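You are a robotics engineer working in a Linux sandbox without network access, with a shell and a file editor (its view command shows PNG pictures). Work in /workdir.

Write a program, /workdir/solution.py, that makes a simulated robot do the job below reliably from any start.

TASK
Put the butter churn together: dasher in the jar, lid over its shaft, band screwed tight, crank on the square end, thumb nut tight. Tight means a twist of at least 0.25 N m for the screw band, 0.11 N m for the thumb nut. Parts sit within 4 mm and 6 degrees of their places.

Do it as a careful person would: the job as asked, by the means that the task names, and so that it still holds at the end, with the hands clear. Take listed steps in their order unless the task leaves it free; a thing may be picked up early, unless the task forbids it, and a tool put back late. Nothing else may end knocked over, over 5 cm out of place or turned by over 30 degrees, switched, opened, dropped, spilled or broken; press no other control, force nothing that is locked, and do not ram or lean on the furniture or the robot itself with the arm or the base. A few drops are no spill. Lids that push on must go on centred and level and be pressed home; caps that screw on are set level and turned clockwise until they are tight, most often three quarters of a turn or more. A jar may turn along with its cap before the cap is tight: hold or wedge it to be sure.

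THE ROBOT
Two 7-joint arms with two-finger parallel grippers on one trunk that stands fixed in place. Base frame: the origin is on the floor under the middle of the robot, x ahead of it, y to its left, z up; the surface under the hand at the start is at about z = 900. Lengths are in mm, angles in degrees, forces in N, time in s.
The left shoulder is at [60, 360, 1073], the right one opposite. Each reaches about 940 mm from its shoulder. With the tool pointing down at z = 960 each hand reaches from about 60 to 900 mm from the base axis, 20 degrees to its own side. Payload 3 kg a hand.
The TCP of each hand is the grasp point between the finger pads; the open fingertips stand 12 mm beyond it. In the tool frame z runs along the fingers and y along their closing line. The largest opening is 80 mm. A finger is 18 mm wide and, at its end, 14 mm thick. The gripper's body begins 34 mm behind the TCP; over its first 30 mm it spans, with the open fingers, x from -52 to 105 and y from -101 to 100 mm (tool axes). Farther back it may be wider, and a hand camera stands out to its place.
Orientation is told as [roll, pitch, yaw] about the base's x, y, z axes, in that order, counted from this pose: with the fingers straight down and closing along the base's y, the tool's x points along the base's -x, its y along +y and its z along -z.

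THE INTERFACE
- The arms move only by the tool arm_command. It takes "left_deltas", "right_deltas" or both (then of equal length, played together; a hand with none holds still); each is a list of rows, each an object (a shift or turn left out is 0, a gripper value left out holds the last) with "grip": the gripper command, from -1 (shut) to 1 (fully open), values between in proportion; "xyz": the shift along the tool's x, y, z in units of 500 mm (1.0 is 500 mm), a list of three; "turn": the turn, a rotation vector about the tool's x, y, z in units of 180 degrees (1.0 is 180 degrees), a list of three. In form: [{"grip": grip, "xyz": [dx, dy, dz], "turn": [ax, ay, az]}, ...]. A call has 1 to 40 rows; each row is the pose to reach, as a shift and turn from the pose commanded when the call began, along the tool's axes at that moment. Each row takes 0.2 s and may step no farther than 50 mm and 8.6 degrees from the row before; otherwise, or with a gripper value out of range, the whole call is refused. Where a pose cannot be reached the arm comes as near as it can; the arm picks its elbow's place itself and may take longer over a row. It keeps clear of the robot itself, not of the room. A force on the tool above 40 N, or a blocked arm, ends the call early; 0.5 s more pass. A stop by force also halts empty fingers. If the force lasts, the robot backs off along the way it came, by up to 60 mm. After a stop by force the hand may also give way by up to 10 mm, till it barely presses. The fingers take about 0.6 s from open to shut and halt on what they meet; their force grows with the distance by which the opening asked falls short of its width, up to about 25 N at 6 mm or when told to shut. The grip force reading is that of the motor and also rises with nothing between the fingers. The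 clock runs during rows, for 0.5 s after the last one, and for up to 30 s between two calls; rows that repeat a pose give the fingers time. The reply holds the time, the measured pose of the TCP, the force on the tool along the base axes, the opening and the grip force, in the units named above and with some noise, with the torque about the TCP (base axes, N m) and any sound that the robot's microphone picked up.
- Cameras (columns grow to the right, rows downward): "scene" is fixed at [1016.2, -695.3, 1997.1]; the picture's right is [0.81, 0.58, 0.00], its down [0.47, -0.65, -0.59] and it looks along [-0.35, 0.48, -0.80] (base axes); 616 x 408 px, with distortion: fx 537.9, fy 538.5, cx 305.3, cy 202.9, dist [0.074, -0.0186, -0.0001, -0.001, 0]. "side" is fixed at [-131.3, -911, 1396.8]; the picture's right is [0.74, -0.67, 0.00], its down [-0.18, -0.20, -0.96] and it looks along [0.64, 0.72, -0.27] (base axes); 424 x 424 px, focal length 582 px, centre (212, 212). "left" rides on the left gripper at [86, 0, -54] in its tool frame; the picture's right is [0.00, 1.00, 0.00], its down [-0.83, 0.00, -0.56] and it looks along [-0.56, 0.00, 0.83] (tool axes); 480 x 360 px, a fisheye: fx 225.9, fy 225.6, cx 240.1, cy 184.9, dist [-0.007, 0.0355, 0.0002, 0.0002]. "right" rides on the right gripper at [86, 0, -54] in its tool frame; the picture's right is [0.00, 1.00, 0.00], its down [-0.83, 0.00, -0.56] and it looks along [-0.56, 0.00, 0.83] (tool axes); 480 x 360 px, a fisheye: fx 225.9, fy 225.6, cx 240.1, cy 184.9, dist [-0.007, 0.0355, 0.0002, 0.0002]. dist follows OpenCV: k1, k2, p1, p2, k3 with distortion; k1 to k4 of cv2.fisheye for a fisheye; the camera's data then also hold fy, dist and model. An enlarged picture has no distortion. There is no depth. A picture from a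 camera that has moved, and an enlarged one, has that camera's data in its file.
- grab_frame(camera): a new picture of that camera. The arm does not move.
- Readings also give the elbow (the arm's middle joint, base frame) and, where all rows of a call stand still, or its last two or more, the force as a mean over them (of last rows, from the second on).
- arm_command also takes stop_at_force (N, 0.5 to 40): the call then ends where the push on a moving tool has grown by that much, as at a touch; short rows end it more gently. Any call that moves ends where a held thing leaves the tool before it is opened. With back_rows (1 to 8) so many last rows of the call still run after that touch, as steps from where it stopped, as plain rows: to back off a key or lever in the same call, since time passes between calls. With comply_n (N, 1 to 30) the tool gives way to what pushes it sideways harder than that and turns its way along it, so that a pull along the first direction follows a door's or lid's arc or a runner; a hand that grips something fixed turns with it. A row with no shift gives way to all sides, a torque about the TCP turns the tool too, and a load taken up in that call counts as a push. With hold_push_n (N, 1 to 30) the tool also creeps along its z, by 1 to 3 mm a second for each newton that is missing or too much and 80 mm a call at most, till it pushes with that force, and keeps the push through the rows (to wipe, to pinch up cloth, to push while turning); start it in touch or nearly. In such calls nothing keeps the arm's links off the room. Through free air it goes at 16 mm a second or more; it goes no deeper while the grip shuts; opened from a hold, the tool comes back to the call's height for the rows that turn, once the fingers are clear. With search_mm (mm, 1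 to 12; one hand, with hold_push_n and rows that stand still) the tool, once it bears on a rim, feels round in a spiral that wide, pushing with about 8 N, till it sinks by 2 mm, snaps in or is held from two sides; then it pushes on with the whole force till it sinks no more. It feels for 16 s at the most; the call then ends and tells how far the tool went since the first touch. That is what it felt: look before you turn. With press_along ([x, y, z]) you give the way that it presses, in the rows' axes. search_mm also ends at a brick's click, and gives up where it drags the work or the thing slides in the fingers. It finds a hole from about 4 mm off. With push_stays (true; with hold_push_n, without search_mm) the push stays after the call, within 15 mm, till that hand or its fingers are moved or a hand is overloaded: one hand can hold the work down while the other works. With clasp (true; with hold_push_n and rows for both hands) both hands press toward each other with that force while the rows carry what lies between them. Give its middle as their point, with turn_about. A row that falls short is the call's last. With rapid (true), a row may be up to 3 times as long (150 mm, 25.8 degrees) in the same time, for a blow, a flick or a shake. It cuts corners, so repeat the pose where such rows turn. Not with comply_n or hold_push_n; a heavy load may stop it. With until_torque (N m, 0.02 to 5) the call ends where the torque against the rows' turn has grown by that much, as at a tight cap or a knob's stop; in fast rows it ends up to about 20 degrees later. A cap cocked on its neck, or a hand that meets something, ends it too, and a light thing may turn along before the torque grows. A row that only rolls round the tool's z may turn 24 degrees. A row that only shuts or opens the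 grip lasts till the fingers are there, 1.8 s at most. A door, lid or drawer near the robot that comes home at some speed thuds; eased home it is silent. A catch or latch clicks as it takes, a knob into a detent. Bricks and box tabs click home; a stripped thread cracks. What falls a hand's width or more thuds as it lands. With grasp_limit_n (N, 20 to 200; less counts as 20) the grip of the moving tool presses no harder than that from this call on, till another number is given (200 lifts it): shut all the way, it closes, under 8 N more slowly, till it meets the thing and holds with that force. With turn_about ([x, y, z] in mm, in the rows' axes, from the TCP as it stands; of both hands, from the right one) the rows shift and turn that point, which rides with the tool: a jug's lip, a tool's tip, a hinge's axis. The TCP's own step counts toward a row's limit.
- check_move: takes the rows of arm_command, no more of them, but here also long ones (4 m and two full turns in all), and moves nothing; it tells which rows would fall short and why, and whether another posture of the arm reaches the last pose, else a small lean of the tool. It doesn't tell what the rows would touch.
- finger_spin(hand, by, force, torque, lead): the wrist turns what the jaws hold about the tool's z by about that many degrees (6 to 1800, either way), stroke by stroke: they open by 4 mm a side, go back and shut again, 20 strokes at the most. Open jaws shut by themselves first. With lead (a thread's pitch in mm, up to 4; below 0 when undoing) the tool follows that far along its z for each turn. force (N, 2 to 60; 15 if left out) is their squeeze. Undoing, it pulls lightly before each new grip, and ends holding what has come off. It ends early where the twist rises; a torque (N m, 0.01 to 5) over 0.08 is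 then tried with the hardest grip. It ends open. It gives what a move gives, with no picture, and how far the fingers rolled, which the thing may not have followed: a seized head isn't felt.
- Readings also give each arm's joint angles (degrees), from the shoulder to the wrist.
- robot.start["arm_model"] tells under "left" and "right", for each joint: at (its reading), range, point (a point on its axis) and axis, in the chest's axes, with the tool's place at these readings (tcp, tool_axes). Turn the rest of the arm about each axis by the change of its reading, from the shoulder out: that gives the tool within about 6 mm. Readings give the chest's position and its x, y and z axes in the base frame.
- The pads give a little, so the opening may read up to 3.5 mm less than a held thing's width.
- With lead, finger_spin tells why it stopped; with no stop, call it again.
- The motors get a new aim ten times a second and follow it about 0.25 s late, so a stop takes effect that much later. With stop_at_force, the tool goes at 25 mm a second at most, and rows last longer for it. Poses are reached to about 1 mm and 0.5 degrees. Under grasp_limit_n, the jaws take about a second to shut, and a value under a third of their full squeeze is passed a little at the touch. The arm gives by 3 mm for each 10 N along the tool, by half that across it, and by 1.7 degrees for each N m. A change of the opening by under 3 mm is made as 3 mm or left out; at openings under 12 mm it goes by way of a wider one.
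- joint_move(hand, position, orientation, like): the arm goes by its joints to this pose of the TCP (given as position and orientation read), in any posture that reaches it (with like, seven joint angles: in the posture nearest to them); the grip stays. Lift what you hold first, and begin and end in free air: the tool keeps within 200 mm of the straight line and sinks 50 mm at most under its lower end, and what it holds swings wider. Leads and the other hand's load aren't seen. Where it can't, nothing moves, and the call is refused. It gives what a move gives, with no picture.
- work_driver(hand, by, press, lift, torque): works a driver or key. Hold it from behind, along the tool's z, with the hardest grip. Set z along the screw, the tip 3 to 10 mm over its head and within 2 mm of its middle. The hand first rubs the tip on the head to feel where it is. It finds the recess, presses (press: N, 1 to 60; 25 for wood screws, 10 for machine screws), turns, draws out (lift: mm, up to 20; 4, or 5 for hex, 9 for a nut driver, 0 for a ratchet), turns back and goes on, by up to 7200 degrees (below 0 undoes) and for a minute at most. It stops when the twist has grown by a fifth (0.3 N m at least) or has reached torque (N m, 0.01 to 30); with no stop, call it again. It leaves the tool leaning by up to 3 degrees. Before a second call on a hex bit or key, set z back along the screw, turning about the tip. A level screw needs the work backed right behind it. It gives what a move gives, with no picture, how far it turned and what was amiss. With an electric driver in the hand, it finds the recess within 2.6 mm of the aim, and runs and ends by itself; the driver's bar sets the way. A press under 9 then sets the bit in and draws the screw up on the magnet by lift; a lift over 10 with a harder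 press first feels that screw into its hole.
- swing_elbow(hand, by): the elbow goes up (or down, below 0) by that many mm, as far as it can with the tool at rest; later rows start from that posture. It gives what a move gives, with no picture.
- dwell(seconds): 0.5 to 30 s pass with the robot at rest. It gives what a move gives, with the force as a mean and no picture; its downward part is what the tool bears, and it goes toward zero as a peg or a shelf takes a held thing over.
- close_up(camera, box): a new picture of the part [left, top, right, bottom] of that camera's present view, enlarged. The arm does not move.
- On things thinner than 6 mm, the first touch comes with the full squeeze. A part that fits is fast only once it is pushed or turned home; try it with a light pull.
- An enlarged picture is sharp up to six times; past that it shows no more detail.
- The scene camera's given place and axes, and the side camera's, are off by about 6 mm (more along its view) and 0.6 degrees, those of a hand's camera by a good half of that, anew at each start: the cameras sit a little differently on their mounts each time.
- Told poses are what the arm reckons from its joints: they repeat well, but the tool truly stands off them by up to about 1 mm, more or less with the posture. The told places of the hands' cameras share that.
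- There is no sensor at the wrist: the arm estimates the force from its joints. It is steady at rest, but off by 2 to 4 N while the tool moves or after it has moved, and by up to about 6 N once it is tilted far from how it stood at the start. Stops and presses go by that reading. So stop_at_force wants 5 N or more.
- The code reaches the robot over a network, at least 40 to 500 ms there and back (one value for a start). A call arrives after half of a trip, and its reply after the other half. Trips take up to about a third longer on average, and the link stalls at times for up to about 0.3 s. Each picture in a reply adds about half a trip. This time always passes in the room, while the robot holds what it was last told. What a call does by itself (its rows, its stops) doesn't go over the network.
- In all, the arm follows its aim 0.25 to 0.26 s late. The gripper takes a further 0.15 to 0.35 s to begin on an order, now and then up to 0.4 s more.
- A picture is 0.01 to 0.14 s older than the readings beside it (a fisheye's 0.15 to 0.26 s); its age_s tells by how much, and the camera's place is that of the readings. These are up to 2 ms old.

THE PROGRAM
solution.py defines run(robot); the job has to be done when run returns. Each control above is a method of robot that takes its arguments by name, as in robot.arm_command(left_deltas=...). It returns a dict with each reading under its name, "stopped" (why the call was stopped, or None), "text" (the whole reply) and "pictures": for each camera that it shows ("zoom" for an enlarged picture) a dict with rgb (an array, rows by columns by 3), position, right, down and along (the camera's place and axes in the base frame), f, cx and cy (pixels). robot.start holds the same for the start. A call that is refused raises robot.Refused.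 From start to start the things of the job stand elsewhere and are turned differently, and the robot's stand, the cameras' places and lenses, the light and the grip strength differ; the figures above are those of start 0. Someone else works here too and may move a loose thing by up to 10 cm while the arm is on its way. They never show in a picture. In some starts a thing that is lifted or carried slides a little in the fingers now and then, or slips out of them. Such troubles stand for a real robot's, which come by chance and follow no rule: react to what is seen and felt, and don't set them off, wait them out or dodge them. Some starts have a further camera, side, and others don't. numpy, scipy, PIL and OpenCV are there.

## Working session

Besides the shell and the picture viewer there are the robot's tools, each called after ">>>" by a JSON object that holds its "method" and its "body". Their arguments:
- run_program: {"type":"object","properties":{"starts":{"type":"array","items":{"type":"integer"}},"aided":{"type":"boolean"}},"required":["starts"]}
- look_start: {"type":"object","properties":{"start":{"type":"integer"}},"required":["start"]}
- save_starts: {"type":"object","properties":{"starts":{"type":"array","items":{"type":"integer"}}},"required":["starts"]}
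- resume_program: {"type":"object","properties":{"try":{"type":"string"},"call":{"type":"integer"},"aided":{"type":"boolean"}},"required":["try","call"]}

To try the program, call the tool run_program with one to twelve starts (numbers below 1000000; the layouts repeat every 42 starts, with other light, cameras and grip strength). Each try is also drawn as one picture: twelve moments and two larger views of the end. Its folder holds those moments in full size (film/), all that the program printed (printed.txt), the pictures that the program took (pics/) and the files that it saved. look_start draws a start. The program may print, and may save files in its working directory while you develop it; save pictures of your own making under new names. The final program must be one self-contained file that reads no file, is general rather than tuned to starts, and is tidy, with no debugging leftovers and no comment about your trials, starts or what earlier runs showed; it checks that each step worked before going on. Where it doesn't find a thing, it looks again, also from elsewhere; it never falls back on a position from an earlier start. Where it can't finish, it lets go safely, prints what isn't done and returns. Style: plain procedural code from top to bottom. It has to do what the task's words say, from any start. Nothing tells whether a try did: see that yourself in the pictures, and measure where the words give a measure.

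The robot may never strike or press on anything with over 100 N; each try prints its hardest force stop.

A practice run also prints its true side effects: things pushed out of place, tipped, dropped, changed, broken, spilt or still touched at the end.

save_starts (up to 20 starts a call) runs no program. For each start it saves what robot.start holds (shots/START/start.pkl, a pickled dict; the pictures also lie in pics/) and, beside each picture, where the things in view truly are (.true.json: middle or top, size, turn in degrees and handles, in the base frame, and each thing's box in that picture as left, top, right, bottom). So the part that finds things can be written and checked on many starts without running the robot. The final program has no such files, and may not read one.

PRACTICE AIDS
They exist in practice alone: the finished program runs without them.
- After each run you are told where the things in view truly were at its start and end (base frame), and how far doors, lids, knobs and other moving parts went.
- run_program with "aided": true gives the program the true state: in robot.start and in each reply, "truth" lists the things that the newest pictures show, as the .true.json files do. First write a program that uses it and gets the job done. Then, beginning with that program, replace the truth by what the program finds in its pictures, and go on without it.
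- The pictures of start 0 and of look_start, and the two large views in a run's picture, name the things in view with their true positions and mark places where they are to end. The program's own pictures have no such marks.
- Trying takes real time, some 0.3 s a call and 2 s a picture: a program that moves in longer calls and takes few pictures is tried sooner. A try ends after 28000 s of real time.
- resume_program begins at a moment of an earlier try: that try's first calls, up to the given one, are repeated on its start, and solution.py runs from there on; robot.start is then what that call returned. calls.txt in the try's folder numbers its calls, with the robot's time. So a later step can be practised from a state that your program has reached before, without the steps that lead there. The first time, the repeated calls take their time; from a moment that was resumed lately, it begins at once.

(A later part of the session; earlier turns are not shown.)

```bash
cd /workdir/dev; cat job.py
```

```text
# ---------------------------------------------------------------- finding and measuring the parts

# Where the left hand looks the counter over from, as x, y, yaw and lean; the right hand mirrors it.
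SURVEY = [(480, 160, 0, 0), (450, 380, 0, 0), (660, 380, 0, 0), (660, 160, 0, 0),
          (700, 330, -110, -15), (760, 340, -175, -30), (790, 135, -190, -30), (590, 170, -190, -30)]

# The least edge score at which a part counts as found from afar.
FOUND = {'jar': 0.3, 'dasher': 0.42, 'lid': 0.5, 'band': 0.5, 'crank': 0.45, 'nut': 0.4}

# What is looked at to aim a part, in the frame of the part that guides it.
SHAFT = TIP + [('round', 0, 0, 5.05, 148, 172.2, 'ts')]
SIGHTS = {'dasher': SHAPES['jar'], 'lid': SHAFT, 'band': SHAPES['lid'],
          'crank': TIP + [('round', 0, 0, 5.05, 170, 172.2, 't')], 'nut': TIP[:2] + [('round', 0, 0, 10, 180, 187, 't')]}

# How far that guide may stand off the jar's axis.
PLAY = {'dasher': 4, 'lid': 6, 'band': 4, 'crank': 1, 'nut': 2}

# A part that stops less than this far over its seat has nothing else to rest on.
SLACK = {'dasher': 10, 'lid': 2.8, 'band': 3, 'crank': 4, 'nut': 3}

# How far a part's swing between the pads is searched for. The band is seen along its axis, where a swing hardly shows.
SWING = {'dasher': 30, 'lid': 30, 'band': 2, 'crank': 30, 'nut': 8}

# How else than upright a part can come to rest: its turn about its own axis, and its tilt.
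RESTS = {'dasher': [(45, 97)], 'lid': [(0, 127), (0, 180)], 'band': [(0, 90), (0, 180)],
         'crank': [(90, 90), (-90, 90)], 'nut': [(0, 59), (0, 90), (0, 180)]}


class Setback(Exception):
    """A step did not go as meant."""


def go(hand, targets, opening=None, **options):
    if not move(hand, targets, opening, **options):
        raise Setback('the %s hand did not get there (%s)' % (hand, STATE['read']['stopped'] or 'out of reach'))


def creep(hand, target):
    """Move slowly to a tool pose, stopping at a touch. A stop that does not come again was no touch."""
    for _ in range(3):
        if move(hand, target, step=5, rest=1, stop_at_force=9) or np.linalg.norm(gap(tool(hand), target)[:3]) < 2.5:
            return
    raise Setback('something is in the way of the %s hand' % hand)


def enter(hand, corners, opening=None, **options):
    """Move through corners by which the hand can back out again."""
    for corner in corners:
        go(hand, corner, opening, **options)
        STATE['trails'].setdefault(hand, []).append(corner)


def park(hand):
    """Back out the way the hand came, and bring the arm to its easy posture at the parking place."""
    move(hand, STATE['trails'].pop(hand, [])[::-1] + [PARKED[hand]])
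    if abs(reading(hand, 'joint angles') - EASY_POSTURE).max() > 20:
        act('joint_move', hand=hand, position=PARKED[hand][:3].tolist(), orientation=[0.0, 0.0, PARKED[hand][3]], like=EASY_POSTURE)
        STATE['aims'].pop(hand, None)
    STATE['postures'][hand], STATE['yaws'][hand] = reading(hand, 'joint angles'), PARKED[hand][3]


def move_churn(name, T):
    """Note a new pose of one of the churn's parts; the others keep to its axis."""
    for other in ['jar'] + STATE['fitted']:
        STATE['parts'][other] = pose(np.r_[T[:2, 3], STATE['parts'][other][2, 3]], STATE['parts'][other][:3, :3])
    STATE['parts'][name] = T


def churn_shape():
    """The round parts of the churn as far as it is put together, in the jar's frame."""
    pieces = {'dasher': SHAFT[:2] + SHAFT[3:], 'crank': SHAPES['crank'][:1]}
    jar = STATE['parts']['jar'][2, 3] if STATE['fitted'] else 0
    return SHAPES['jar'] + [piece for name in STATE['fitted'] for piece in raised_shape(pieces.get(name, SHAPES[name]), STATE['parts'][name][2, 3] - jar)]


def look_over_counter(height):
    """Views of the counter from both hands as they sweep over it at this height."""
    views = []
    for x, y, yaw, lean in SURVEY:
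        move_hands({hand: np.array([x, s * y, STATE['floor'] + height, s * yaw, lean, 0]) for hand, s in zip(HANDS, (1, -1))}, 40, rest=2)
        for hand in HANDS:
            if not STATE['calibrated'].get(hand):
                STATE['calibrated'][hand] = calibrate(hand) > 0.7
            views.append(hand_view(hand, act('grab_frame', camera=hand)['pictures'][hand]))
            keep(views[-1], hand, 'survey')  # dev
    move_hands(PARKED)
    for hand in HANDS:
        park(hand)
    return views


def survey(lost=None):
    """Find the jar, the loose parts and whatever else stands about. What is not found is looked for again from elsewhere.

    A part that was lost may have fallen over, and is examined closely.
    """
    views = []
    for height in (300, 270):
        views += look_over_counter(height)
        map_counter(views[-16:])
        before = [np.r_[STATE['parts']['jar'][:2, 3], STATE['floor']]] if STATE['parts'] else []
        found = {name: find(views, name, SHAPES[name]) for name in SEATS if name not in STATE['fitted']}
        found['jar'] = find(views, 'jar', churn_shape(), before)
        missing = [name for name, (_, score) in found.items() if score < FOUND[name]]
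        note('survey', *['%s %.0f,%.0f %.2f' % (name, T[0, 3], T[1, 3], score) for name, (T, score) in found.items()])  # dev
        if not set(missing) - {lost}:
            break
    if 'jar' in missing:
        raise Setback('the jar was not found')
    last = STATE['parts'].get(lost, found.get(lost, found['jar'])[0])[:3, 3]
    STATE['parts'] = {name: STATE['parts'][name] for name in STATE['fitted']}
    STATE['parts'].update({name: T for name, (T, _) in found.items() if name not in missing})
    move_churn('jar', found['jar'][0])
    if lost in found:
        places = sorted(covered_places(views, obstacles([lost])), key=lambda place: np.linalg.norm(place - last))
        places.insert(0 if STATE['parts'].pop(lost, None) is not None else 2, middle_of(lost, found[lost][0]))
        examine(lost, places[:4])
    clutter = clutter_around(STATE['parts'])
    if STATE['fitted']:
        shaded = np.linalg.norm(clutter[:, :2] - STATE['parts']['jar'][:2, 3], axis=1) < 150
        clutter = clutter[~shaded | (cKDTree(STATE['clutter']).query(clutter)[0] < 12)]
    STATE['clutter'] = clutter


def look_at(hand, shape, T, border=10.0):
    return zoom(hand, apply(T, outline(shape, np.array([0.0, 200, 300]), 4)[0]), border)


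def behind(view, names):
    """The view, with what these parts hide left out."""
    hoop = [('round', 29.4 * np.cos(a), 29.4 * np.sin(a), 4.7, 0, 16.3, '') for a in np.radians(range(0, 360, 10))]
    solids = dict(SHAPES, band=hoop, crank=SHAPES['crank'] + [('round', 56, 0, 9.5, 5, 43, '')])
    return dict(view, blockers=view['blockers'] + [(solids[name], STATE['parts'][name]) for name in names])


def locate(views, shape, T, reach, turns=0, tilt=0.0):
    """Fit a shape that stands within so many mm and degrees of T. Returns its pose and how well the views bear it out."""
    poses = np.array([nudged(T, np.r_[0, 0, 0, 0, 0, a]) for a in np.arange(-turns, turns + 1, 5)])
    for grain, span in [(2, reach)] * (reach > 6) + [(1, min(reach, 6)), (0.4, 1.6)]:
        poses[:, :3, 3] = T[:3, 3]
        T = search(views, shape, poses, grid([span, span, 0], grain), grain)[0]
    T, support = fit(views, shape, T, np.array([3, 3, 1, tilt, tilt, 5 * (turns > 0)]), 1.0 if np.ptp(surface(shape)[:, 0]) < 15 else 2.0)
    if len(visible_edges(views[-1], shape, T, 1)[0]) > 40:
        support = min(support, 1.4 * fit(views[-1:], shape, T, np.array([1, 1, 1, 0, 0, 0]))[1])
    return T, support


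def has_heading(name, T):
    """Whether a turn about the upright shows on a part in this pose."""
    return name in ('crank', 'dasher') or 20 < tilt_of(T) < 160


def recognise(views, name, place):
    """Of the ways in which a part can rest near place, the one with the most edges borne out: its pose and support."""
    shape, size, found = SHAPES[name], size_of(name), []
    for rest in [(0, 0)] + RESTS[name]:
        T = laid(name, spin('zy', rest), place)
        step, grain = min(800 / size, 15), 2 + (size > 50) + (size > 100)
        turns = np.arange(0, 360 if has_heading(name, T) else 1, step)
        for span in (12 + size / 4, 2 * grain):
            T = search(views, shape, [turned(T, middle_of(name, T), a) for a in turns], grid([span, span, 0], grain), grain)[0]
            turns, grain = np.linspace(-step, step, 9) * has_heading(name, T), grain / 2
        found.append(locate(views, shape, T, 2))
    note('rests', name, *[x for T, support in found for x in (T, support)], STATE.get('truth', {}).get(name))  # dev
    return max(found, key=lambda f: (f[1] - 0.45) * sum(len(visible_edges(view, shape, f[0], 1)[0]) for view in views))


def hover(place):
    """Bring the nearer hand high over a place, looking down at it. Returns that hand."""
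    hand = min(HANDS, key=lambda hand: np.linalg.norm(place - shoulder(hand)))
    enter(hand, [lifted(hand, np.r_[place, bearing(hand, place), -15, 0][None], STATE['floor'] + CRUISE)[0]], 80, rest=1)
    return hand


def examine(name, places):
    """Look closely at each of these places in turn, until the part is made out clearly; else keep the best likeness."""
    best = 0.48 if name == 'nut' else 0.55
    for place in places:
        hand, views = hover(place), []
        over = tool(hand)
        for side in (0, 100, -100):
            move(hand, over @ pose([0, side, 0]), rest=1)
            views.append(zoom(hand, place[None], 20 + 0.7 * size_of(name)))
        park(hand)
        note('examine', name, place)  # dev
        T, support = recognise(views, name, place)
        if support > best:
            STATE['parts'][name], best = T, support
        if support > 0.55:
            return


def measure_held():
    """Find how the held part now sits in the fingers; it may have slid down or swung between the pads."""
    hand, name, G = STATE['held']
    check_grip(hand, name, STATE['errand']['grip'][3])
    shape, T, twist, slide = SHAPES[name], tool(hand), name in ('crank', 'dasher'), 9 if name == 'dasher' else 7
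    views = [look_at(hand, piece, T @ G, 12) for piece in ([TIP, paddle(True) + paddle(False)] if name == 'dasher' else [shape])]
    up = (T @ G)[:3, 2]
    axes = np.c_[unit(np.cross(T[:3, 1], up)), T[:3, 1], up]
    still = fit(views, shape, T @ G, np.array([0.3, 0.2, 0.3, 0.3, 0.6, 1.5 * twist]), 1.0 + twist, axes=axes)
    swings = [T @ pose([0, 0, 3], spin('y', a)) @ pose([0, 0, -3]) @ G @ pose(R=spin('z', b))
              for a in range(-30, 31, 2) for b in ((-3, 0, 3) if name == 'crank' else [0]) if abs(a) <= SWING[name]]
    slid = search(views, shape, swings, (grid([1 + 2 * twist, 0, slide], 1) - [0, 0, slide - 1]) @ axes.T, 1)[0]
    slid = fit(views, shape, slid, np.array([0.7, 0.2, 2, 0.5, 2, 4 * twist]), axes=axes)
    note('held', name, *[(gap(T @ G, P).reshape(2, 3) @ axes).ravel().round(1) for P, _ in (still, slid)], still[1], slid[1], off(name, still[0]), off(name, slid[0]))  # dev
    STATE['parts'][name] = (slid if slid[1] > 1.06 * still[1] else still)[0]
    STATE['held'] = (hand, name, inv(T) @ STATE['parts'][name])


# ---------------------------------------------------------------- taking and placing


def check_grip(hand, name, width):
    if not width - 3.5 < reading(hand, 'grip_width') < width + 2:
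        raise Setback('the %s is not between the fingers as it should be' % name)


def grip(hand, name, width):
    jaws(hand, 0)
    check_grip(hand, name, width)
    note('grip', name, reading(hand, 'grip_width'), reading(hand, 'grip_force'))  # dev


def take(name, plan):
    """Come down on a part, aiming anew on the way, and grip it."""
    hand, P = plan['hand'], STATE['parts'][name]
    hold, start = pose_of(plan['hold']), pose_of(plan['start'])
    way_out, turns = np.r_[start[:3, 3] - hold[:3, 3], 0, 0, 0], 10 * has_heading(name, P)
    enter(hand, [lifted(hand, plan['start'][None], STATE['floor'] + CRUISE)[0], start], opening_for(plan['grip'][3]), rest=1)
    views = []
    for share, reach in ((1, 12), (0.35, 3), (0, 2)):
        if share < 1:
            d = gap(STATE['parts'][name], P) * [1, 1, 0, 0, 0, 1]
            hold = nudged(turned(hold, STATE['parts'][name][:3, 3], d[5] * (name == 'crank' or tilt_of(P) > 20)), d * [1, 1, 0, 0, 0, 0])
            STATE['parts'][name] = nudged(STATE['parts'][name], d)
            creep(hand, nudged(hold, share * way_out))
        views = views[-1:] + [look_at(hand, SHAPES[name], STATE['parts'][name], reach + 8)]
        P, support = locate(views, SHAPES[name], STATE['parts'][name], reach, turns)
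        note('see', name, P, support, off(name, P))  # dev
        if support < 0.45:
            raise Setback('the %s is not where it was' % name)
    STATE['trails'][hand][-1] = nudged(hold, way_out)
    STATE['errand'] = dict(plan, hold=hold)
    grip(hand, name, plan['grip'][3])
    G = inv(tool(hand)) @ P
    G[1, 3] -= apply(G, plan['grip'][:3])[1]
    STATE['held'] = (hand, name, G)


def lower(hand, seat, entry, drift=np.zeros(3)):
    """Feel down to the tool pose seat, slowly where the part enters. Returns the height over seat at which it stops.

    The hand comes down beside seat by drift and takes that up over the last 30 mm.
    """
    height = np.inf
    for _ in range(4):
        heights = [tool(hand)[2, 3] - seat[2, 3]]
        while heights[-1] > -4:
            heights.append(heights[-1] - (5 if 12 < heights[-1] < entry - 28 else 1.6))
        rows = [nudged(seat, np.r_[drift * np.clip((z - 8) / 22, 0, 1) + [0, 0, z], 0, 0, 0]) for z in heights[1:]]
        move(hand, rows, step=5.5, stop_at_force=6)
        before, height = height, tool(hand)[2, 3] - seat[2, 3]
        note('lower', round(height, 1), reading(hand, 'force'), reading(hand, 'grip_width'))  # dev
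        if reading(hand, 'grip_width') < 2:
            raise Setback('the part slipped out of the fingers')
        if height < 2 or height > before - 1:
            break
    return height


def let_go(hand, width):
    jaws(hand, opening_for(width))
    STATE['held'] = None


def set_down(hand, seat):
    """Feel the held part down onto the counter and let go. It may hang lower in the fingers than it was gripped."""
    go(hand, raised(seat, 45 if STATE['held'][1] == 'dasher' else 22), step=15)
    lower(hand, seat, 0)
    let_go(hand, STATE['errand']['grip'][3])
    go(hand, raised(tool(hand), 22), step=15)


def aim_at_seat(name, plan):
    """Look at the held part and its guide from two sides and from straight above.

    Returns the part's pose on its seat and where the jar stands.
    """
    hand, (guide, entry, seat) = plan['hand'], SEATS[name]
    views, goal = [], plan['goal']
    for back, side, height in [(45, 40, entry + 30), (45, -40, entry + 30), (0, 0, entry + 10)] + [(0, 0, 20)] * (name == 'band'):
        target = goal @ inv(STATE['held'][2])
        aside = side * target[:3, 1] - back * unit(target[:3, 0] * [1, 1, 0])
        target = nudged(target, np.r_[aside + [0, 0, height - seat], 0, 0, 0])
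        go(hand, pose_of(lifted(hand, stance_of(hand, target[None]), 0, 795)[0]) if side else target, step=20, rest=1)
        STATE['trails'][hand][1:] = [raised(tool(hand), max(entry + 10 - height, 0))]
        if side >= 0:
            measure_held()
        STATE['parts'][name] = tool(hand) @ STATE['held'][2]
        views.append(behind(look_at(hand, SIGHTS[name], STATE['parts'][guide], 6 if not side else 36 if name == 'lid' else 20), [name]))
        if side < 0:
            jar, support = locate(views, churn_shape(), STATE['parts']['jar'], 12)
            note('see', 'churn', jar, support, off('jar', jar))  # dev
            if support < 0.35:
                raise Setback('the churn is not where it was')
            move_churn('jar', jar)
        if side <= 0:
            turns = 45 * (name in ('lid', 'crank')) if side else 5 * (name == 'crank')
            T, support = locate(views, SIGHTS[name], STATE['parts'][guide], PLAY[name] if side else 1, turns)
            if name == 'nut':
                T = search(views, TIP[:2], T, grid([1.3, 1.3, 0.7], 0.3), 0.3)[0]
                T, support = fit(views, TIP[:2], T, np.array([1, 1, 0.5, 0, 0, 0]), 0.5, step=0.4)
            note('see', guide, T, support, off(guide, T))  # dev
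            if support < 0.45:
                raise Setback('the %s is not where it was' % guide)
            move_churn(guide, T)
            twist = wrapped(yaw_of(T) - yaw_of(goal), 0, 90) if name == 'crank' else 0
            goal = pose(raised(T, seat)[:3, 3], spin('z', twist) @ goal[:3, :3])
    return goal, jar


def check_seat(name, hand, over):
    """See from the tool pose over, and from further back, whether a part sits on its seat, at its height and level."""
    guide, _, height = SEATS[name]
    expected, views = STATE['parts'][name], []
    shape = SHAFT if name == 'dasher' else SHAPES[name]
    for T in (over, look_pose(over)):
        move(hand, T, step=20, rest=1)
        views.append(behind(look_at(hand, shape, expected, 50 if name == 'crank' else 10), STATE['fitted']))
    T, support = locate(views, shape, expected, 4, {'dasher': 45, 'crank': 180}.get(name, 0), 0 if name in ('dasher', 'nut') else 4)
    over_seat = T[2, 3] - STATE['parts'][guide][2, 3] - height
    note('seated', name, T, support, 'over %.1f' % over_seat, off(name, T))  # dev
    if support < 0.48 or over_seat > SLACK[name] or tilt_of(T) > (11 if name == 'crank' else 5):
        raise Setback('the %s does not sit right' % name)
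    STATE['fitted'].append(name)
    move_churn(name, T if name == 'crank' else pose(T[:3, 3], spin('z', yaw_of(T))))


def fit_on(name, plan):
    """Bring the held part down onto its seat on the churn and let go.

    The camera is least sure along its line of sight, so further attempts aim a little short or long.
    """
    hand, (guide, entry, height) = plan['hand'], SEATS[name]
    for beyond in (0, 1, -1, 2, -2):
        goal, jar = aim_at_seat(name, plan)
        drift = np.clip(goal[:3, 3] - jar[:3, 3], -3, 3) * [1, 1, 0] * (name == 'lid')
        seat = goal @ inv(STATE['held'][2])
        seat = nudged(seat, np.r_[beyond * unit(seat[:3, 0] * [1, 1, 0]) - drift, 0, 0, 0])
        if lower(hand, seat, entry - height, drift) < SLACK[name]:
            break
        go(hand, pose(np.r_[tool(hand)[:2, 3], seat[2, 3] + entry - height + 12], seat[:3, :3]), step=10)
    else:
        raise Setback('the %s does not go down onto its seat' % name)
    STATE['parts'][name] = tool(hand) @ STATE['held'][2]
    let_go(hand, plan['grip'][3])
    over = raised(tool(hand), 40 if name in ('dasher', 'crank', 'nut') else entry - height + 10)
    STATE['trails'][hand][1:] = [over]
    check_seat(name, hand, over)


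def carry(name, plan):
    """Carry the held part to where the plan takes it, and leave it there."""
    hand, high, near = plan['hand'], plan['high'], plan['near']
    go(hand, STATE['trails'][hand][-1], step=30)
    check_grip(hand, name, plan['grip'][3])
    STATE['trails'][hand] = [high]
    go(hand, [high, near], step=30)
    STATE['trails'][hand] = [near]
    if plan['relay']:
        if name == 'dasher':
            measure_held()
        enter(hand, [plan['look']], step=30)
        set_down(hand, plan['goal'] @ inv(STATE['held'][2]))
        STATE['parts'][name] = plan['goal']
    else:
        fit_on(name, plan)
    park(hand)


def put_back():
    """Return the held part to where it was taken from."""
    plan = STATE['errand']
    hand, way = plan['hand'], [plan['high'], plan['start']]
    go(hand, STATE['trails'][hand][::-1] + way[:1], step=30)
    STATE['trails'][hand] = way[:1]
    enter(hand, way[1:], step=30)
    set_down(hand, plan['hold'])


def run_errand(name):
    """Take a loose part and fit it, or stand it where it can better be taken from."""
    if name not in STATE['parts']:
        raise Setback('the %s was not found' % name)
    plan = plan_errand(name)
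    if not plan:
        raise Setback('there is no clear way to take the %s' % name)
    note('PLAN', name, plan['hand'], 'relay' * plan['relay'], round(plan['cost']), plan['hold'][:5].round(), plan['seat'][:5].round(), np.round(plan['dbg']))  # dev
    STATE['failed'].append(plan['hold'])
    fallen = tilt_of(STATE['parts'][name]) > 20
    fallen |= bool(STATE.get('want'))  # dev
    take(name, plan)
    carry(name, plan)
    STATE['failed'].pop()
    if fallen:
        examine(name, [middle_of(name, STATE['parts'].pop(name))])


# ---------------------------------------------------------------- screwing tight


def stroke(name, arc, yaw, span, push=0):
    """Grip the band or the nut at this yaw, turn it clockwise, let go and swing back.

    During the turn the hand aims push mm too low, and so presses lightly on the thread. Returns the twist at the end of
    the turn, reckoned in two ways: from the torque reading, and from how far the arm gave.
    """
    hand, width, first = arc['hand'], GRIPS[name][0][3], stroke_pose(name, yaw, arc['lean'])
    STATE['trails'][hand][-1] = raised(first, 70)
    go(hand, first, step=10)
    grip(hand, name, width)
    centre = STATE['parts'][name][:3, 3]
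    rows = [turned(first, centre, -a, -push) for a in np.linspace(0, span, max(int(span / 7.9) + 2, 9))]
    whole = send({hand: rows + [raised(rows[-1], push)] * (push > 0)})
    twist, lag = reading(hand, 'moment')[2], span - gap(tool(hand), first)[5]
    note('stroke', round(span), whole, gap(first, tool(hand))[[0, 1, 2, 5]], reading(hand, 'force'), twist, rel(name), reading(hand, 'grip_width'), reading(HANDS[hand == 'left'], 'force'))  # dev
    jaws(hand, min(80, width + 13))
    twist -= reading(hand, 'moment')[2]
    note('open', reading(hand, 'moment')[2], twist)  # dev
    done = gap(tool(hand), first)[5]
    if not send({hand: [turned(first, centre, -a) for a in np.linspace(done, 0, int(abs(done) / 7.9) + 2)] + [first]}) or not whole:
        raise Setback('something is in the way of the %s hand' % hand)
    return twist, lag / 1.7


def follow_churn(hand, name, *earlier):
    """Measure the band or the nut anew, as the churn creeps while it is worked on. Returns the view."""
    view = look_at(hand, SHAPES[name] + raised_shape(TIP, -131) * (name == 'band'), STATE['parts'][name], 10 if name == 'band' else 60)
    views = [behind(v, ['lid', 'dasher'] * (name == 'band')) for v in earlier + (view,)]
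    T, support = locate(views, SHAPES[name], STATE['parts'][name], 12 if name == 'band' else 5)
    note('follow', name, T, support)  # dev
    if support < 0.4:
        raise Setback('the %s is not where it was' % name)
    move_churn(name, T)
    return view


def square_turn(hand):
    """By how many degrees the dasher's square end has turned clockwise since the last look."""
    view, before = follow_churn(hand, 'band'), STATE['parts']['dasher']
    yaw = yaw_of(locate([view], SIGHTS['crank'], before, 2, 45)[0])
    STATE['parts']['dasher'] = pose(before[:3, 3], spin('z', yaw))
    note('pointer', STATE['parts']['dasher'], off('dasher', STATE['parts']['dasher']))  # dev
    return wrapped(yaw_of(before) - yaw, 30, 90)


def crank_turn(hand):
    """By how many degrees the crank has turned clockwise since the last look. The hand rises, so as not to hide it."""
    before, low = yaw_of(STATE['parts']['crank']), look_at(hand, SHAPES['nut'], STATE['parts']['nut'])
    move(hand, raised(commanded(hand), 70), step=25, rest=1)
    view = behind(follow_churn(hand, 'nut', low), ['nut'])
    STATE['parts']['crank'], support = locate([view], SHAPES['crank'], STATE['parts']['crank'], 1, 180, 3)
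    note('pointer', STATE['parts']['crank'], support, off('crank', STATE['parts']['crank']))  # dev
    if support < 0.5:
        raise Setback('the crank is not where it was')
    return wrapped(before - yaw_of(STATE['parts']['crank']), 150)


def come_to_turn(name):
    """Bring one hand down around the band or the nut. Returns its arc and the hold for the other hand."""
    pair = plan_turning(name)
    if not pair:
        raise Setback('there is no room to turn the %s' % name)
    arc, hand = pair[0], pair[0]['hand']
    STATE['failed'].append(pair[1]['hold'])
    note('PLAN turn', name, arc['hand'], arc['lean'], arc['yaw'], arc['span'], pair[1]['azimuth'], pair[1]['lean'], pair[1]['lead'])  # dev
    enter(hand, [arc['high'], raised(stroke_pose(name, arc['yaw'], arc['lean']), 70)], opening_for(GRIPS[name][0][3]))
    for height in (25, 0):
        follow_churn(hand, name)
        creep(hand, raised(stroke_pose(name, arc['yaw'], arc['lean']), height))
    return pair


def tighten_band():
    """Run the band down until the jar turns along, and tighten it while the other hand wedges the jar.

    The dasher stands in the jar: its square end shows when the jar turns, and a push on its tip holds the jar down.
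    """
    arc, hold = come_to_turn('band')
    hand, helper, yaw = arc['hand'], hold['hand'], hold['azimuth'] + hold['lead']
    square_turn(hand)
    turns = [0]
    while min(turns[-2:]) < 15 or STATE['parts']['band'][2, 3] > STATE['parts']['lid'][2, 3] - 6:
        if len(turns) * arc['span'] > 1200:
            raise Setback('the band does not run down')
        stroke('band', arc, arc['yaw'], arc['span'], 2.5)
        turns.append(square_turn(hand))
    go(hand, stroke_pose('band', yaw, arc['lean']))
    over = raised(hold_pose('band', hold['azimuth'], hold['lean']), 5)
    enter(helper, [hold['high'], over @ pose([0, 0, -85]), over], 0)
    twists = []
    while sum(twist > 0.35 for twist in twists) < 2:
        if len(twists) == 10:
            raise Setback('the band does not get tight')
        if not twists or reading(helper, 'force')[2] < 22:
            send({helper: [commanded(helper)] * 10}, push_stays=True, hold_push_n=30, press_along=(-tool(helper)[2, :3]).tolist())
            note('press', gap(over, tool(helper))[:3], reading(helper, 'force'))  # dev
        twists.append(np.mean(stroke('band', arc, yaw, SHORT_STROKE['band'])))
    park(helper)
    square_turn(hand)
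    STATE['tight'].append('band')
    park(hand)


def tighten_nut():
    """Run the nut down until the crank turns along, bring the knob round to the other hand, and tighten while that holds it."""
    arc, hold = come_to_turn('nut')
    hand, helper = arc['hand'], hold['hand']
    crank_turn(hand)
    span, down = arc['span'], 0
    for _ in range(4000 // span):
        stroke('nut', arc, arc['yaw'], span, 2.5)
        down += crank_turn(hand)
        to_go = wrapped(yaw_of(STATE['parts']['crank']) - hold['azimuth'], 170)
        if down > 60 and to_go < 10:
            break
        span = min(arc['span'], to_go) if down > 60 else span
    else:
        raise Setback('the nut does not run down')
    yaw = hold['azimuth'] + hold['lead']
    go(hand, [raised(stroke_pose('nut', yaw, arc['lean']), height) for height in (70, 0)], step=10)
    knob = hold_pose('nut', hold['azimuth'], hold['lean'])
    enter(helper, [hold['high'], knob @ pose([0, 0, -85])], 48)
    creep(helper, knob)
    twists = []
    while sum(twist > 0.17 for twist in twists[2:]) < 2:
        if len(twists) == 20:
            raise Setback('the nut does not get tight')
        go(helper, knob, 21)
        twists.append(stroke('nut', arc, yaw, 11 if len(twists) > 3 and len(twists) % 3 else SHORT_STROKE['nut'])[0])
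    jaws(helper, 48)
    park(helper)
    crank_turn(hand)
    STATE['tight'].append('nut')
    park(hand)


# ---------------------------------------------------------------- the job


def withdraw():
    """Put back what is held, let go, and take both hands away."""
    if STATE['held'] and jaws(STATE['held'][0], 0) > 2:
        put_back()
    STATE['held'] = None
    for hand in HANDS:
        jaws(hand, min(80, reading(hand, 'grip_width') + 20))
    for hand in sorted(HANDS, key=lambda hand: tool(hand)[2, 2], reverse=True):
        park(hand)


def recover(name):
    """After a setback with this part, look the counter over again. If the part is not there, see whether it is on its seat."""
    withdraw()
    tell()  # dev
    survey(name)
    if name not in STATE['parts']:
        guide, _, height = SEATS[name]
        STATE['parts'][name] = raised(STATE['parts'][guide], height)
        hand = hover(STATE['parts']['jar'][:3, 3])
        check_seat(name, hand, tool(hand))
        park(hand)


def attempt(step, *arguments):
    """Run a step and tell whether it went through."""
    try:
        step(*arguments)
    except (Setback, STATE['robot'].Refused, ValueError, IndexError) as why:
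        note('SETBACK', why, '' if isinstance(why, Setback) else __import__('traceback').format_exc())  # dev
        print('Setback: %s.' % why)
        return False
    checkpoint('%s_%s' % (step.__name__, ''.join(arguments)))  # dev
    return True


def steps_left():
    steps = [(name, kind) for name in SEATS for kind in ['fitted'] + ['tight'] * (name in ('band', 'nut'))]
    return [(name, kind) for name, kind in steps if name not in STATE[kind]]


def assemble(fine):
    """Go through the steps in their order, looking again after each setback."""
    setbacks = 0
    for _ in range(40):
        if not steps_left() or setbacks == 8:
            break
        name, kind = steps_left()[0]
        if not fine:
            fine = attempt(recover, name)
        elif kind == 'fitted':
            fine = attempt(run_errand, name)
        else:
            fine = attempt(tighten_band if name == 'band' else tighten_nut)
        setbacks += not fine
    for _ in range(3):
        fine = fine or attempt(withdraw)
    tell()  # dev


def run(robot):
    begin(robot)
    assemble(attempt(survey))
    for name, kind in steps_left():
        print('Not done: the %s is not %s.' % (name, kind))
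    if not steps_left():
        print('The churn is put together; the band and the nut are tight.')
```

```bash
cd /workdir/dev; cat plan.py
```

```text
# ---------------------------------------------------------------- planning

PARKED = {'left': np.array([380.0, 500, 1230, -45, 0, 0]), 'right': np.array([380.0, -500, 1230, 45, 0, 0])}
EASY_POSTURE = [-24.0, -40.0, 0.0, 130.0, 0.0, 90.0, -69.0]
LEANS = (0, -15, -30, -42, -50, 15, 30, 45)
CRUISE = 265.0
SHORT_STROKE = {'band': 12, 'nut': 45}

# Where a part is gripped: the middle of the pads in the part's frame, and the part's width there.
GRIPS = {'dasher': [(0, 0, 165, 10)], 'lid': [(0, 0, 27, 21.8)], 'band': [(0, 0, 11, 67.4)],
         'crank': [(0, 0, 9, 20), (56, 0, 29, 17)], 'nut': [(0, 0, 9, 20.5)]}
FALLEN_GRIPS = {'dasher': (0, 0, 140, 10), 'lid': (0, 0, 5.4, 60.5), 'band': (0, 0, 8, 67.4), 'crank': (56, 0, 27, 17), 'nut': (0, 0, 8.5, 20.5)}

# Where a part goes: the part that guides it, and over that one's foot the heights at which it enters and is seated.
SEATS = {'dasher': ('jar', 150, 6.7), 'lid': ('dasher', 197.5, 137.9), 'band': ('lid', 59.6, -2.8),
         'crank': ('dasher', 197.5, 172.6), 'nut': ('dasher', 197.5, 192.5)}


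def opening_for(width):
    return min(80.0, width + 22)


def obstacles(without=(), extra=np.zeros((0, 3))):
    """A search tree of all that stands on the counter, but for the parts named."""
    parts = [apply(P, surface(SHAPES[name], 6)) for name, P in STATE['parts'].items() if name not in without]
    return cKDTree(np.vstack([STATE['clutter'], extra] + parts))


def placed(stances, points):
    T = pose_of(stances)
    return points @ T[..., :3, :3].swapaxes(-1, -2) + T[..., None, :3, 3]


def room(tree, points, enough=30.0):
    """For each row of points, the least distance from an obstacle."""
    low = points[..., 2] < tree.maxes[2] + enough
    distance = np.full(low.shape, float(enough))
    distance[low] = tree.query(points[low], distance_upper_bound=enough)[0]
    return distance.min(tuple(range(1, low.ndim)), initial=enough)


def arm_room(tree, hand, q):
    """For each route of joint angles, how far the forearm, its bulge at the wrist and the wrist stay from the obstacles."""
    R, p, joints, axes = links(hand, q.reshape(-1, 7))
    forearm = joints[:, 3:4] + np.linspace(0.3, 1, 8)[:, None] * (joints[:, 4:5] - joints[:, 3:4])
    bulge = forearm[:, 4:] + (75 if hand == 'right' else -75) * axes[:, 5:6]
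    points = np.concatenate([forearm, bulge, (p - 250 * R[:, :, 2])[:, None]], 1)
    return room(tree, points.reshape(len(q), -1, 3), 90) - 60


def between(a, b, count):
    """Evenly spaced steps from each row of a to that of b, without a itself."""
    return a[:, None] + np.linspace(0, 1, count + 1)[1:, None] * (b - a)[:, None]


def strain(clearance, ease):
    """What speaks against a way of moving: little room, or little ease in the joints."""
    cost = 300 / np.clip(clearance, 1, 30) + 100 / np.clip(ease, 1, 25) - 14
    return np.where((clearance < 2) | (ease < 2), np.inf, cost)


def tried(stances):
    """What speaks against stances like those with which a step has failed."""
    return sum(40 * (abs(stances - other)[:, :5] < [25, 25, 25, 15, 10]).all(1) for other in STATE['failed'])


def brink(name, points):
    """What speaks against holding or standing a part near the counter's edge."""
    return 0.2 * np.maximum(60 + size_of(name) / 2 - inland(points), 0)


def cheapest(cost, count):
    order = np.argsort(cost, kind='stable')[:count]
    return order[np.isfinite(cost[order])]


def grip_pose(centre, yaw, lean, ground):
    """The tool pose with the middle of the pads at centre, or as much higher as keeps the fingertips off the ground."""
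    a = np.radians(abs(lean))
    z = max(centre[2], ground + 2.5 + 9 * (np.cos(a) + np.sin(a)) - 1.2 * np.sin(2 * a))
    return pose_of([centre[0], centre[1], z, yaw, lean, 0]) @ pose([0, 0, -3])


def wrist_from_shoulder(hand, stances):
    return placed(stances, np.array([[0, 0, -207.0]]))[:, 0] - shoulder(hand)


def lifted(hand, stances, z, reach=775):
    """The stances raised to at least z, and drawn toward the shoulder as far as it takes to keep the arm bent."""
    stances = np.c_[stances[:, :2], np.maximum(stances[:, 2], z), stances[:, 3:]]
    wrist = wrist_from_shoulder(hand, stances)
    excess = np.linalg.norm(wrist[:, :2], axis=1) - np.sqrt(np.maximum(reach ** 2 - wrist[:, 2] ** 2, 0))
    stances[:, :2] -= unit(wrist[:, :2]) * np.maximum(excess, 0)[:, None]
    return stances


def from_park(hand, corners):
    """The joint angles at the corners of routes that begin at the parking place, and the ease of each route."""
    routes = np.stack([np.tile(PARKED[hand], (len(corners[0]), 1))] + corners, 1)
    q, ease = follow(hand, STATE['postures'][hand], routes)
    return q, ease[:, -1]


def holds_on(name, grip):
    """The tool poses in which the fingers could close on a part at this grip without the hand touching the counter."""
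    P, body = STATE['parts'][name], hand_points()
    if 20 < tilt_of(P) < 160:
        yaws = np.degrees(np.arctan2(P[1, 2], P[0, 2])) + np.array([0, 180])
    elif name == 'crank' and grip[0] == 0:
        yaws = yaw_of(P) + np.array([-10, 0, 10, 170, 180, 190])
    else:
        yaws = range(0, 360, 10)
    holds = [grip_pose(apply(P, grip[:3]), yaw, lean, STATE['floor']) for yaw in yaws for lean in LEANS]
    return np.array([T for T in holds if apply(T, body)[:, 2].min() > STATE['floor'] + 5])


def ways_to_take(name, grip, hand):
    """The easiest few ways at each lean in which this hand can take a part.

    Each has its cost, the stances at which the approach begins and ends, and the joint angles on the way out.
    """
    centre, own = apply(STATE['parts'][name], grip[:3]), apply(STATE['parts'][name], surface(SHAPES[name], 6))
    tree, points = obstacles([name], own[np.linalg.norm(own - centre, axis=1) > 45]), hand_points(opening_for(grip[3]))
    hold = stance_of(hand, holds_on(name, grip))
    hold = hold[np.linalg.norm(wrist_from_shoulder(hand, hold), axis=1) < 812]
    hold = hold[room(tree, placed(hold, points)) > 2] if len(hold) else hold
    if not len(hold):
        return []
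    slant = np.concatenate([np.where(hold[:, 4] > 1, a, -a) for a in (0, 35, 65)])
    hold = np.tile(hold, (3, 1))
    start = hold - 110 * np.c_[pose_of(np.c_[hold[:, :4], slant, 0 * slant])[:, :3, 2], np.zeros((len(hold), 3))]
    high = lifted(hand, start, STATE['floor'] + CRUISE)
    q, ease = from_park(hand, [high, start, hold])
    clearance = arm_room(tree, hand, q) * (ease > 2)
    for share in (0.35, 1):
        eyes = placed(hold + share * (start - hold), STATE['cameras'][hand][None, :3, 3])[:, 0]
        clearance = np.minimum(clearance, 2 * room(tree, between(eyes, np.tile(centre, (len(eyes), 1)), 20)[:, :-3]) - 8)
    for k in np.flatnonzero(clearance > 2):
        path = np.concatenate([between(start[[k]], hold[[k]], 5), between(high[[k]], start[[k]], 5)], 1)
        clearance[k] = min(clearance[k], room(tree, placed(path, points))[0])
    flat_view = np.maximum(0.6 - unit(eyes - centre)[:, 2], 0)
    knob_in_view = (grip == GRIPS['crank'][0]) * (abs(wrapped(hold[:, 3] - yaw_of(STATE['parts'][name]))) > 90)
    cost = 0.03 * abs(slant) + 0.1 * abs(hold[:, 4]) + 50 * flat_view + 12 * knob_in_view + strain(clearance, ease) + tried(hold)
    full = cost + brink(name, start[:, :3])
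    chosen = {k for lean in LEANS for rank in (cost, full) for k in cheapest(np.where(abs(hold[:, 4] - lean) < 1, rank, np.inf), 6)}
    return [{'hand': hand, 'grip': grip, 'cost': full[k], 'start': start[k], 'hold': hold[k], 'q': q[k, 1]} for k in sorted(chosen)]


def look_pose(T):
    """The tool pose drawn back from T, so that the camera sees what lies under the held part."""
    return pose(T[:3, 3] - 45 * unit(T[:3, 0] * [1, 1, 0]) + [0, 0, 20], T[:3, :3])


def plan_carry(name, choices, leans, relay):
    """Of these pairs of a way to take a part and a goal, the easiest, or None.

    The goal is the part's seat or, for a relay, a place on the counter. The tool's lean there is in the range given.
    """
    plans, tree, beside = [], obstacles([name]), obstacles([name] if relay else [name, 'dasher'])
    entry = 30 if relay else SEATS[name][1] - SEATS[name][2]
    for hand in HANDS:
        options = [dict(way, goal=goal, seat=stance_of(hand, goal @ inv(STATE['parts'][name]) @ pose_of(way['hold'])))
                   for way, goal in choices if way['hand'] == hand]
        options = [option for option in options if leans[0] <= option['seat'][4] <= leans[1]]
        if not options:
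            continue
        cost, start, hold, seat, q = (np.array([option[key] for option in options]) for key in ('cost', 'start', 'hold', 'seat', 'q'))
        over = seat + [0, 0, entry + 10, 0, 0, 0]
        look = stance_of(hand, np.array([T @ pose([0, 0, -70]) if relay else look_pose(T) for T in pose_of(over)]), seat[:, 3])
        high = lifted(hand, start, np.maximum(look[:, 2], STATE['floor'] + CRUISE))
        near = lifted(hand, look, high[:, 2])
        q, ease = follow(hand, q, np.stack([start, high, near, look, over, seat], 1))
        cost = cost + 0.01 * abs(seat[:, 3] - hold[:, 3]) + 0.002 * np.linalg.norm(near[:, :2] - high[:, :2], axis=1)
        for k in cheapest(cost + strain(30, ease[:, -1]), 60):
            load = apply(inv(pose_of(hold[k])) @ STATE['parts'][name], surface(SHAPES[name]))
            legs = (hold, start, 4), (start, high, 4), (high, near, 12), (near, look, 2 + 4 * relay)
            trip = np.concatenate([between(a[[k]], b[[k]], count) for a, b, count in legs], 1)
            landing = np.concatenate([between(look[[k]], over[[k]], 2), between(over[[k]], seat[[k]], 4)], 1)
            clearance = min(room(tree, placed(trip, np.vstack([load, hand_points(options[k]['grip'][3])])))[0],
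                            room(beside, placed(landing, hand_points()))[0], arm_room(tree, hand, q[[k]])[0])
            plans.append(dict(options[k], cost=cost[k] + strain(clearance, ease[k, -1]), high=high[k], near=near[k], look=look[k], relay=relay))
            plans[-1]['dbg'] = clearance, ease[k, -1]  # dev
    return min((plan for plan in plans if np.isfinite(plan['cost'])), key=lambda plan: plan['cost'], default=None)


def plan_fitting(name, ways):
    """A way to bring a part straight to its seat on the churn, or None."""
    guide, _, seat = SEATS[name]
    goals = [raised(STATE['parts'][guide], seat) @ pose(R=spin('z', a)) for a in range(0, 360, 90 if name == 'crank' else 20)]
    choices = [(way, goal) for way in ways if way['grip'] == GRIPS[name][0] for goal in goals]
    return plan_carry(name, choices, (-52, -40 if name == 'band' else 32), False)


def free_spots(name, hands):
    """Places on the counter with room for a part and a hand, which these hands reach well; best first."""
    spots = cell_points(0, 6)[inland(cell_points(0, 6)) > 60]
    clearance = room(obstacles([name]), spots[:, None] + np.arange(10, 200, 30)[:, None] * [0, 0, 1], 140)
    cost = np.where(clearance > 75, 140 - clearance, np.inf) + 0.1 * np.linalg.norm(spots - STATE['parts'][name][:3, 3], axis=1)
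    cost += sum(np.maximum(np.linalg.norm(spots[:, :2] - shoulder(hand)[:2], axis=1) - 700, 0) for hand in hands)
    cost += brink(name, spots)
    chosen = []
    for k in cheapest(cost, len(cost)):
        if all(np.linalg.norm(spots[k] - other) > 70 for other in chosen):
            chosen.append(spots[k])
    return chosen


def plan_relay(name, ways):
    """A way to set a part down upright at a place from where it can well be fitted, or None."""
    worker = min(HANDS, key=lambda hand: np.linalg.norm(STATE['parts']['jar'][:3, 3] - shoulder(hand)))
    where, plans = STATE['parts'][name], []
    for spot in free_spots(name, {worker, min(ways, key=lambda way: way['cost'])['hand']})[:4]:
        turns = (0, 60, 120, 180, 240, 300) if name == 'crank' else range(0, 360, 30)
        plan = plan_carry(name, [(way, pose(spot, spin('z', bearing(worker, spot) + a))) for way in ways for a in turns], (-52, 32), True)
        if plan:
            STATE['parts'][name] = plan['goal']
            onward = plan_fitting(name, ways_to_take(name, GRIPS[name][0], worker))
            STATE['parts'][name] = where
            plans += [dict(plan, cost=plan['cost'] + onward['cost'] + 10)] if onward else []
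            if onward and onward['cost'] < 25:
                break
    return min(plans, key=lambda plan: plan['cost'], default=None)


def most_upright(name, way):
    """Of the poses in which a part taken this way can be set down over the origin, the one that stands best."""
    G, body, fingers = inv(pose_of(way['hold'])) @ STATE['parts'][name], hand_points(), hand_points(opening_for(way['grip'][3]))
    goals = []
    for lean in range(-60, 61, 2):
        goal = laid(name, (pose_of([0, 0, 0, way['hold'][3], lean, 0]) @ G)[:3, :3], (0, 0))
        goal = raised(goal, max(STATE['floor'] + 1 - apply(goal @ inv(G), fingers)[:, 2].min(), 0))
        if apply(goal, surface(SHAPES[name], 3))[:, 2].min() < STATE['floor'] + 6 < apply(goal @ inv(G), body)[:, 2].min():
            goals.append(goal)
    return min(goals, key=lambda T: abs(tilt_of(T) - STATE.get('want', 0)), default=None)  # dev
    return min(goals, key=tilt_of, default=None)


def plan_righting(name):
    """A way to set a fallen part down again as nearly upright as one turn of the hand gets it, or None."""
    ways = [(way, most_upright(name, way)) for hand in HANDS for way in ways_to_take(name, FALLEN_GRIPS[name], hand)]
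    ways = [(dict(way, cost=way['cost'] + 2 * tilt_of(goal)), goal) for way, goal in ways if goal is not None]
    ways = [(dict(way, cost=way['cost'] - 2 * tilt_of(goal) + 2 * abs(tilt_of(goal) - STATE.get('want', 0))), goal) for way, goal in ways]  # dev
    choices = [(way, pose(spot * [1, 1, 0], spin('z', a)) @ goal) for spot in free_spots(name, HANDS)[:4] for way, goal in ways for a in range(0, 360, 45)]
    return plan_carry(name, choices, (-61, 61), True)


def plan_errand(name):
    """The easiest way to get a part nearer to its seat: straight there, or by way of a better stand on the counter."""
    if STATE.get('want'): return plan_righting(name)  # dev
    if tilt_of(STATE['parts'][name]) > 20:
        return plan_righting(name)
    ways = [way for grip in GRIPS[name] for hand in HANDS for way in ways_to_take(name, grip, hand)]
    plans = [plan_fitting(name, ways)]
    if ways and not (plans[0] and plans[0]['cost'] < 35):
        plans.append(plan_relay(name, ways))
    return min(filter(None, plans), key=lambda plan: plan['cost'], default=None)


def stroke_pose(name, yaw, lean):
    """The tool pose in which the band or the nut is gripped on the churn."""
    foot = STATE['parts'][name][:3, 3]
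    return grip_pose(foot + [0, 0, 16 if name == 'band' else 0], yaw, lean, foot[2] - 0.7)


def plan_arcs(name, hand, lean):
    """The arcs over which a hand can turn the band or the nut at this lean, each with its first yaw and its span.

    At the band, spans near a multiple of 90 degrees are left out: the dasher's square end would not show such a turn.
    """
    yaws = np.round(middle_yaw(hand, STATE['parts'][name][:3, 3]), -1) + np.arange(-360, 201, 10)
    grips = np.array([np.r_[stroke_pose(name, yaw, lean)[:3, 3], yaw, lean, 0] for yaw in yaws])
    first = np.arange(16, len(yaws))
    steps = first[:, None] - np.arange(17)
    tree = obstacles(['jar'] + list(STATE['fitted']))
    clearance = np.minimum.accumulate(room(tree, placed(grips, hand_points(opening_for(GRIPS[name][0][3]))))[steps], 1)
    over = grips[first] + [0, 0, 70, 0, 0, 0]
    high = lifted(hand, over, STATE['floor'] + CRUISE)
    routes = np.concatenate([np.stack([np.tile(PARKED[hand], (len(first), 1)), high, over], 1), grips[steps]], 1)
    ease = follow(hand, STATE['postures'][hand], routes)[1][:, 2:]
    cost = strain(clearance, ease) + 3000 / (10 * np.arange(17) + 1)
    cost[:, [0, 1, 2, 3] + [7, 8, 9, 10, 11, 15, 16] * (name == 'band')] = np.inf
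    return [{'hand': hand, 'lean': lean, 'yaw': yaws[k], 'span': 10 * row.argmin(), 'cost': row.min(), 'high': high[n]}
            for n, (k, row) in enumerate(zip(first, cost)) if np.isfinite(row.min())]


def hold_pose(name, azimuth, lean):
    """The tool pose in which the second hand, coming from this azimuth, steadies the work.

    For the nut it grips the crank's knob. For the band the side of one finger lies on the dasher's tip.
    """
    yaw = azimuth + 180 * (lean > 0)
    if name == 'nut':
        return pose_of(np.r_[STATE['parts']['crank'][:3, 3] + spin('z', azimuth) @ [56, 0, 29], yaw, lean, 0]) @ pose([0, 0, -3])
    return pose_of(np.r_[STATE['parts']['dasher'][:3, 3] + [0, 0, 197.5], yaw, lean, 0]) @ pose([-9 * np.sign(lean), -7, -5])


def plan_holds(name, hand):
    """The ways in which a hand can steady the work from its own side."""
    leans = (75, 62) if name == 'nut' else (82, -82)
    choices = [(azimuth * (1 if hand == 'left' else -1), lean) for azimuth in range(30, 180, 10) for lean in leans]
    hold = stance_of(hand, np.array([hold_pose(name, *choice) for choice in choices]))
    start = stance_of(hand, pose_of(hold) @ pose([0, 0, -85]), hold[:, 3])
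    high = lifted(hand, start, STATE['floor'] + CRUISE + 60)
    q, ease = from_park(hand, [high, start, hold])
    tree = obstacles(['jar'] + STATE['fitted'])
    path = np.concatenate([between(high, start, 4), between(start, hold, 3)], 1)
    cost = strain(np.minimum(room(tree, placed(path, hand_points(48))), arm_room(tree, hand, q)), ease)
    cost += tried(hold)
    return [{'hand': hand, 'azimuth': azimuth, 'lean': lean, 'hold': hold[k], 'high': high[k],
             'cost': cost[k] + 0.05 * abs(abs(azimuth) - 110) + 3 * leans.index(lean)}
            for k, (azimuth, lean) in enumerate(choices) if np.isfinite(cost[k])]


def hands_apart(name, lean, hold_lean, yaws):
    """How near the turning hand comes to the steadying one at these yaws, counted from the latter's azimuth."""
    helper = cKDTree(apply(hold_pose(name, 0, hold_lean), hand_points(48 if name == 'nut' else 1)))
    return min(helper.query(apply(stroke_pose(name, yaw, lean), hand_points(opening_for(GRIPS[name][0][3]))))[0].min() for yaw in yaws)


def plan_turning(name):
    """The easiest pair of an arc for turning the band or the nut and a hold for the other hand, or None.

    At the band the turning hand leans, so that the dasher's shaft passes its palm. While the other hand is there too,
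    the two have to stand side by side: the strokes are then short, and begin at the hold's azimuth plus its lead.
    """
    leans, leads = ((-42, -50), range(180, 201, 5)) if name == 'band' else ((0, 10, 18, 26), range(3, 44, 5))
    pairs, apart = [], {}
    for hand, helper in (HANDS, HANDS[::-1]):
        holds = [dict(hold, lead=lead) for hold in plan_holds(name, helper) for lead in leads]
        for arc in [arc for lean in leans for arc in plan_arcs(name, hand, lean)]:
            for hold in holds:
                key = (arc['lean'], hold['lean'], (hold['lead'], hold['lead'] - SHORT_STROKE[name]))
                if (arc['yaw'] - hold['azimuth'] - hold['lead']) % 360 <= arc['span'] - SHORT_STROKE[name]:
                    apart[key] = apart.get(key) or hands_apart(name, *key)
                    pairs.append((arc['cost'] + 0.25 * abs(arc['lean']) + hold['cost'] + 200 / apart[key], arc, hold))
    return min(pairs, key=lambda pair: pair[0])[1:] if pairs else None
```

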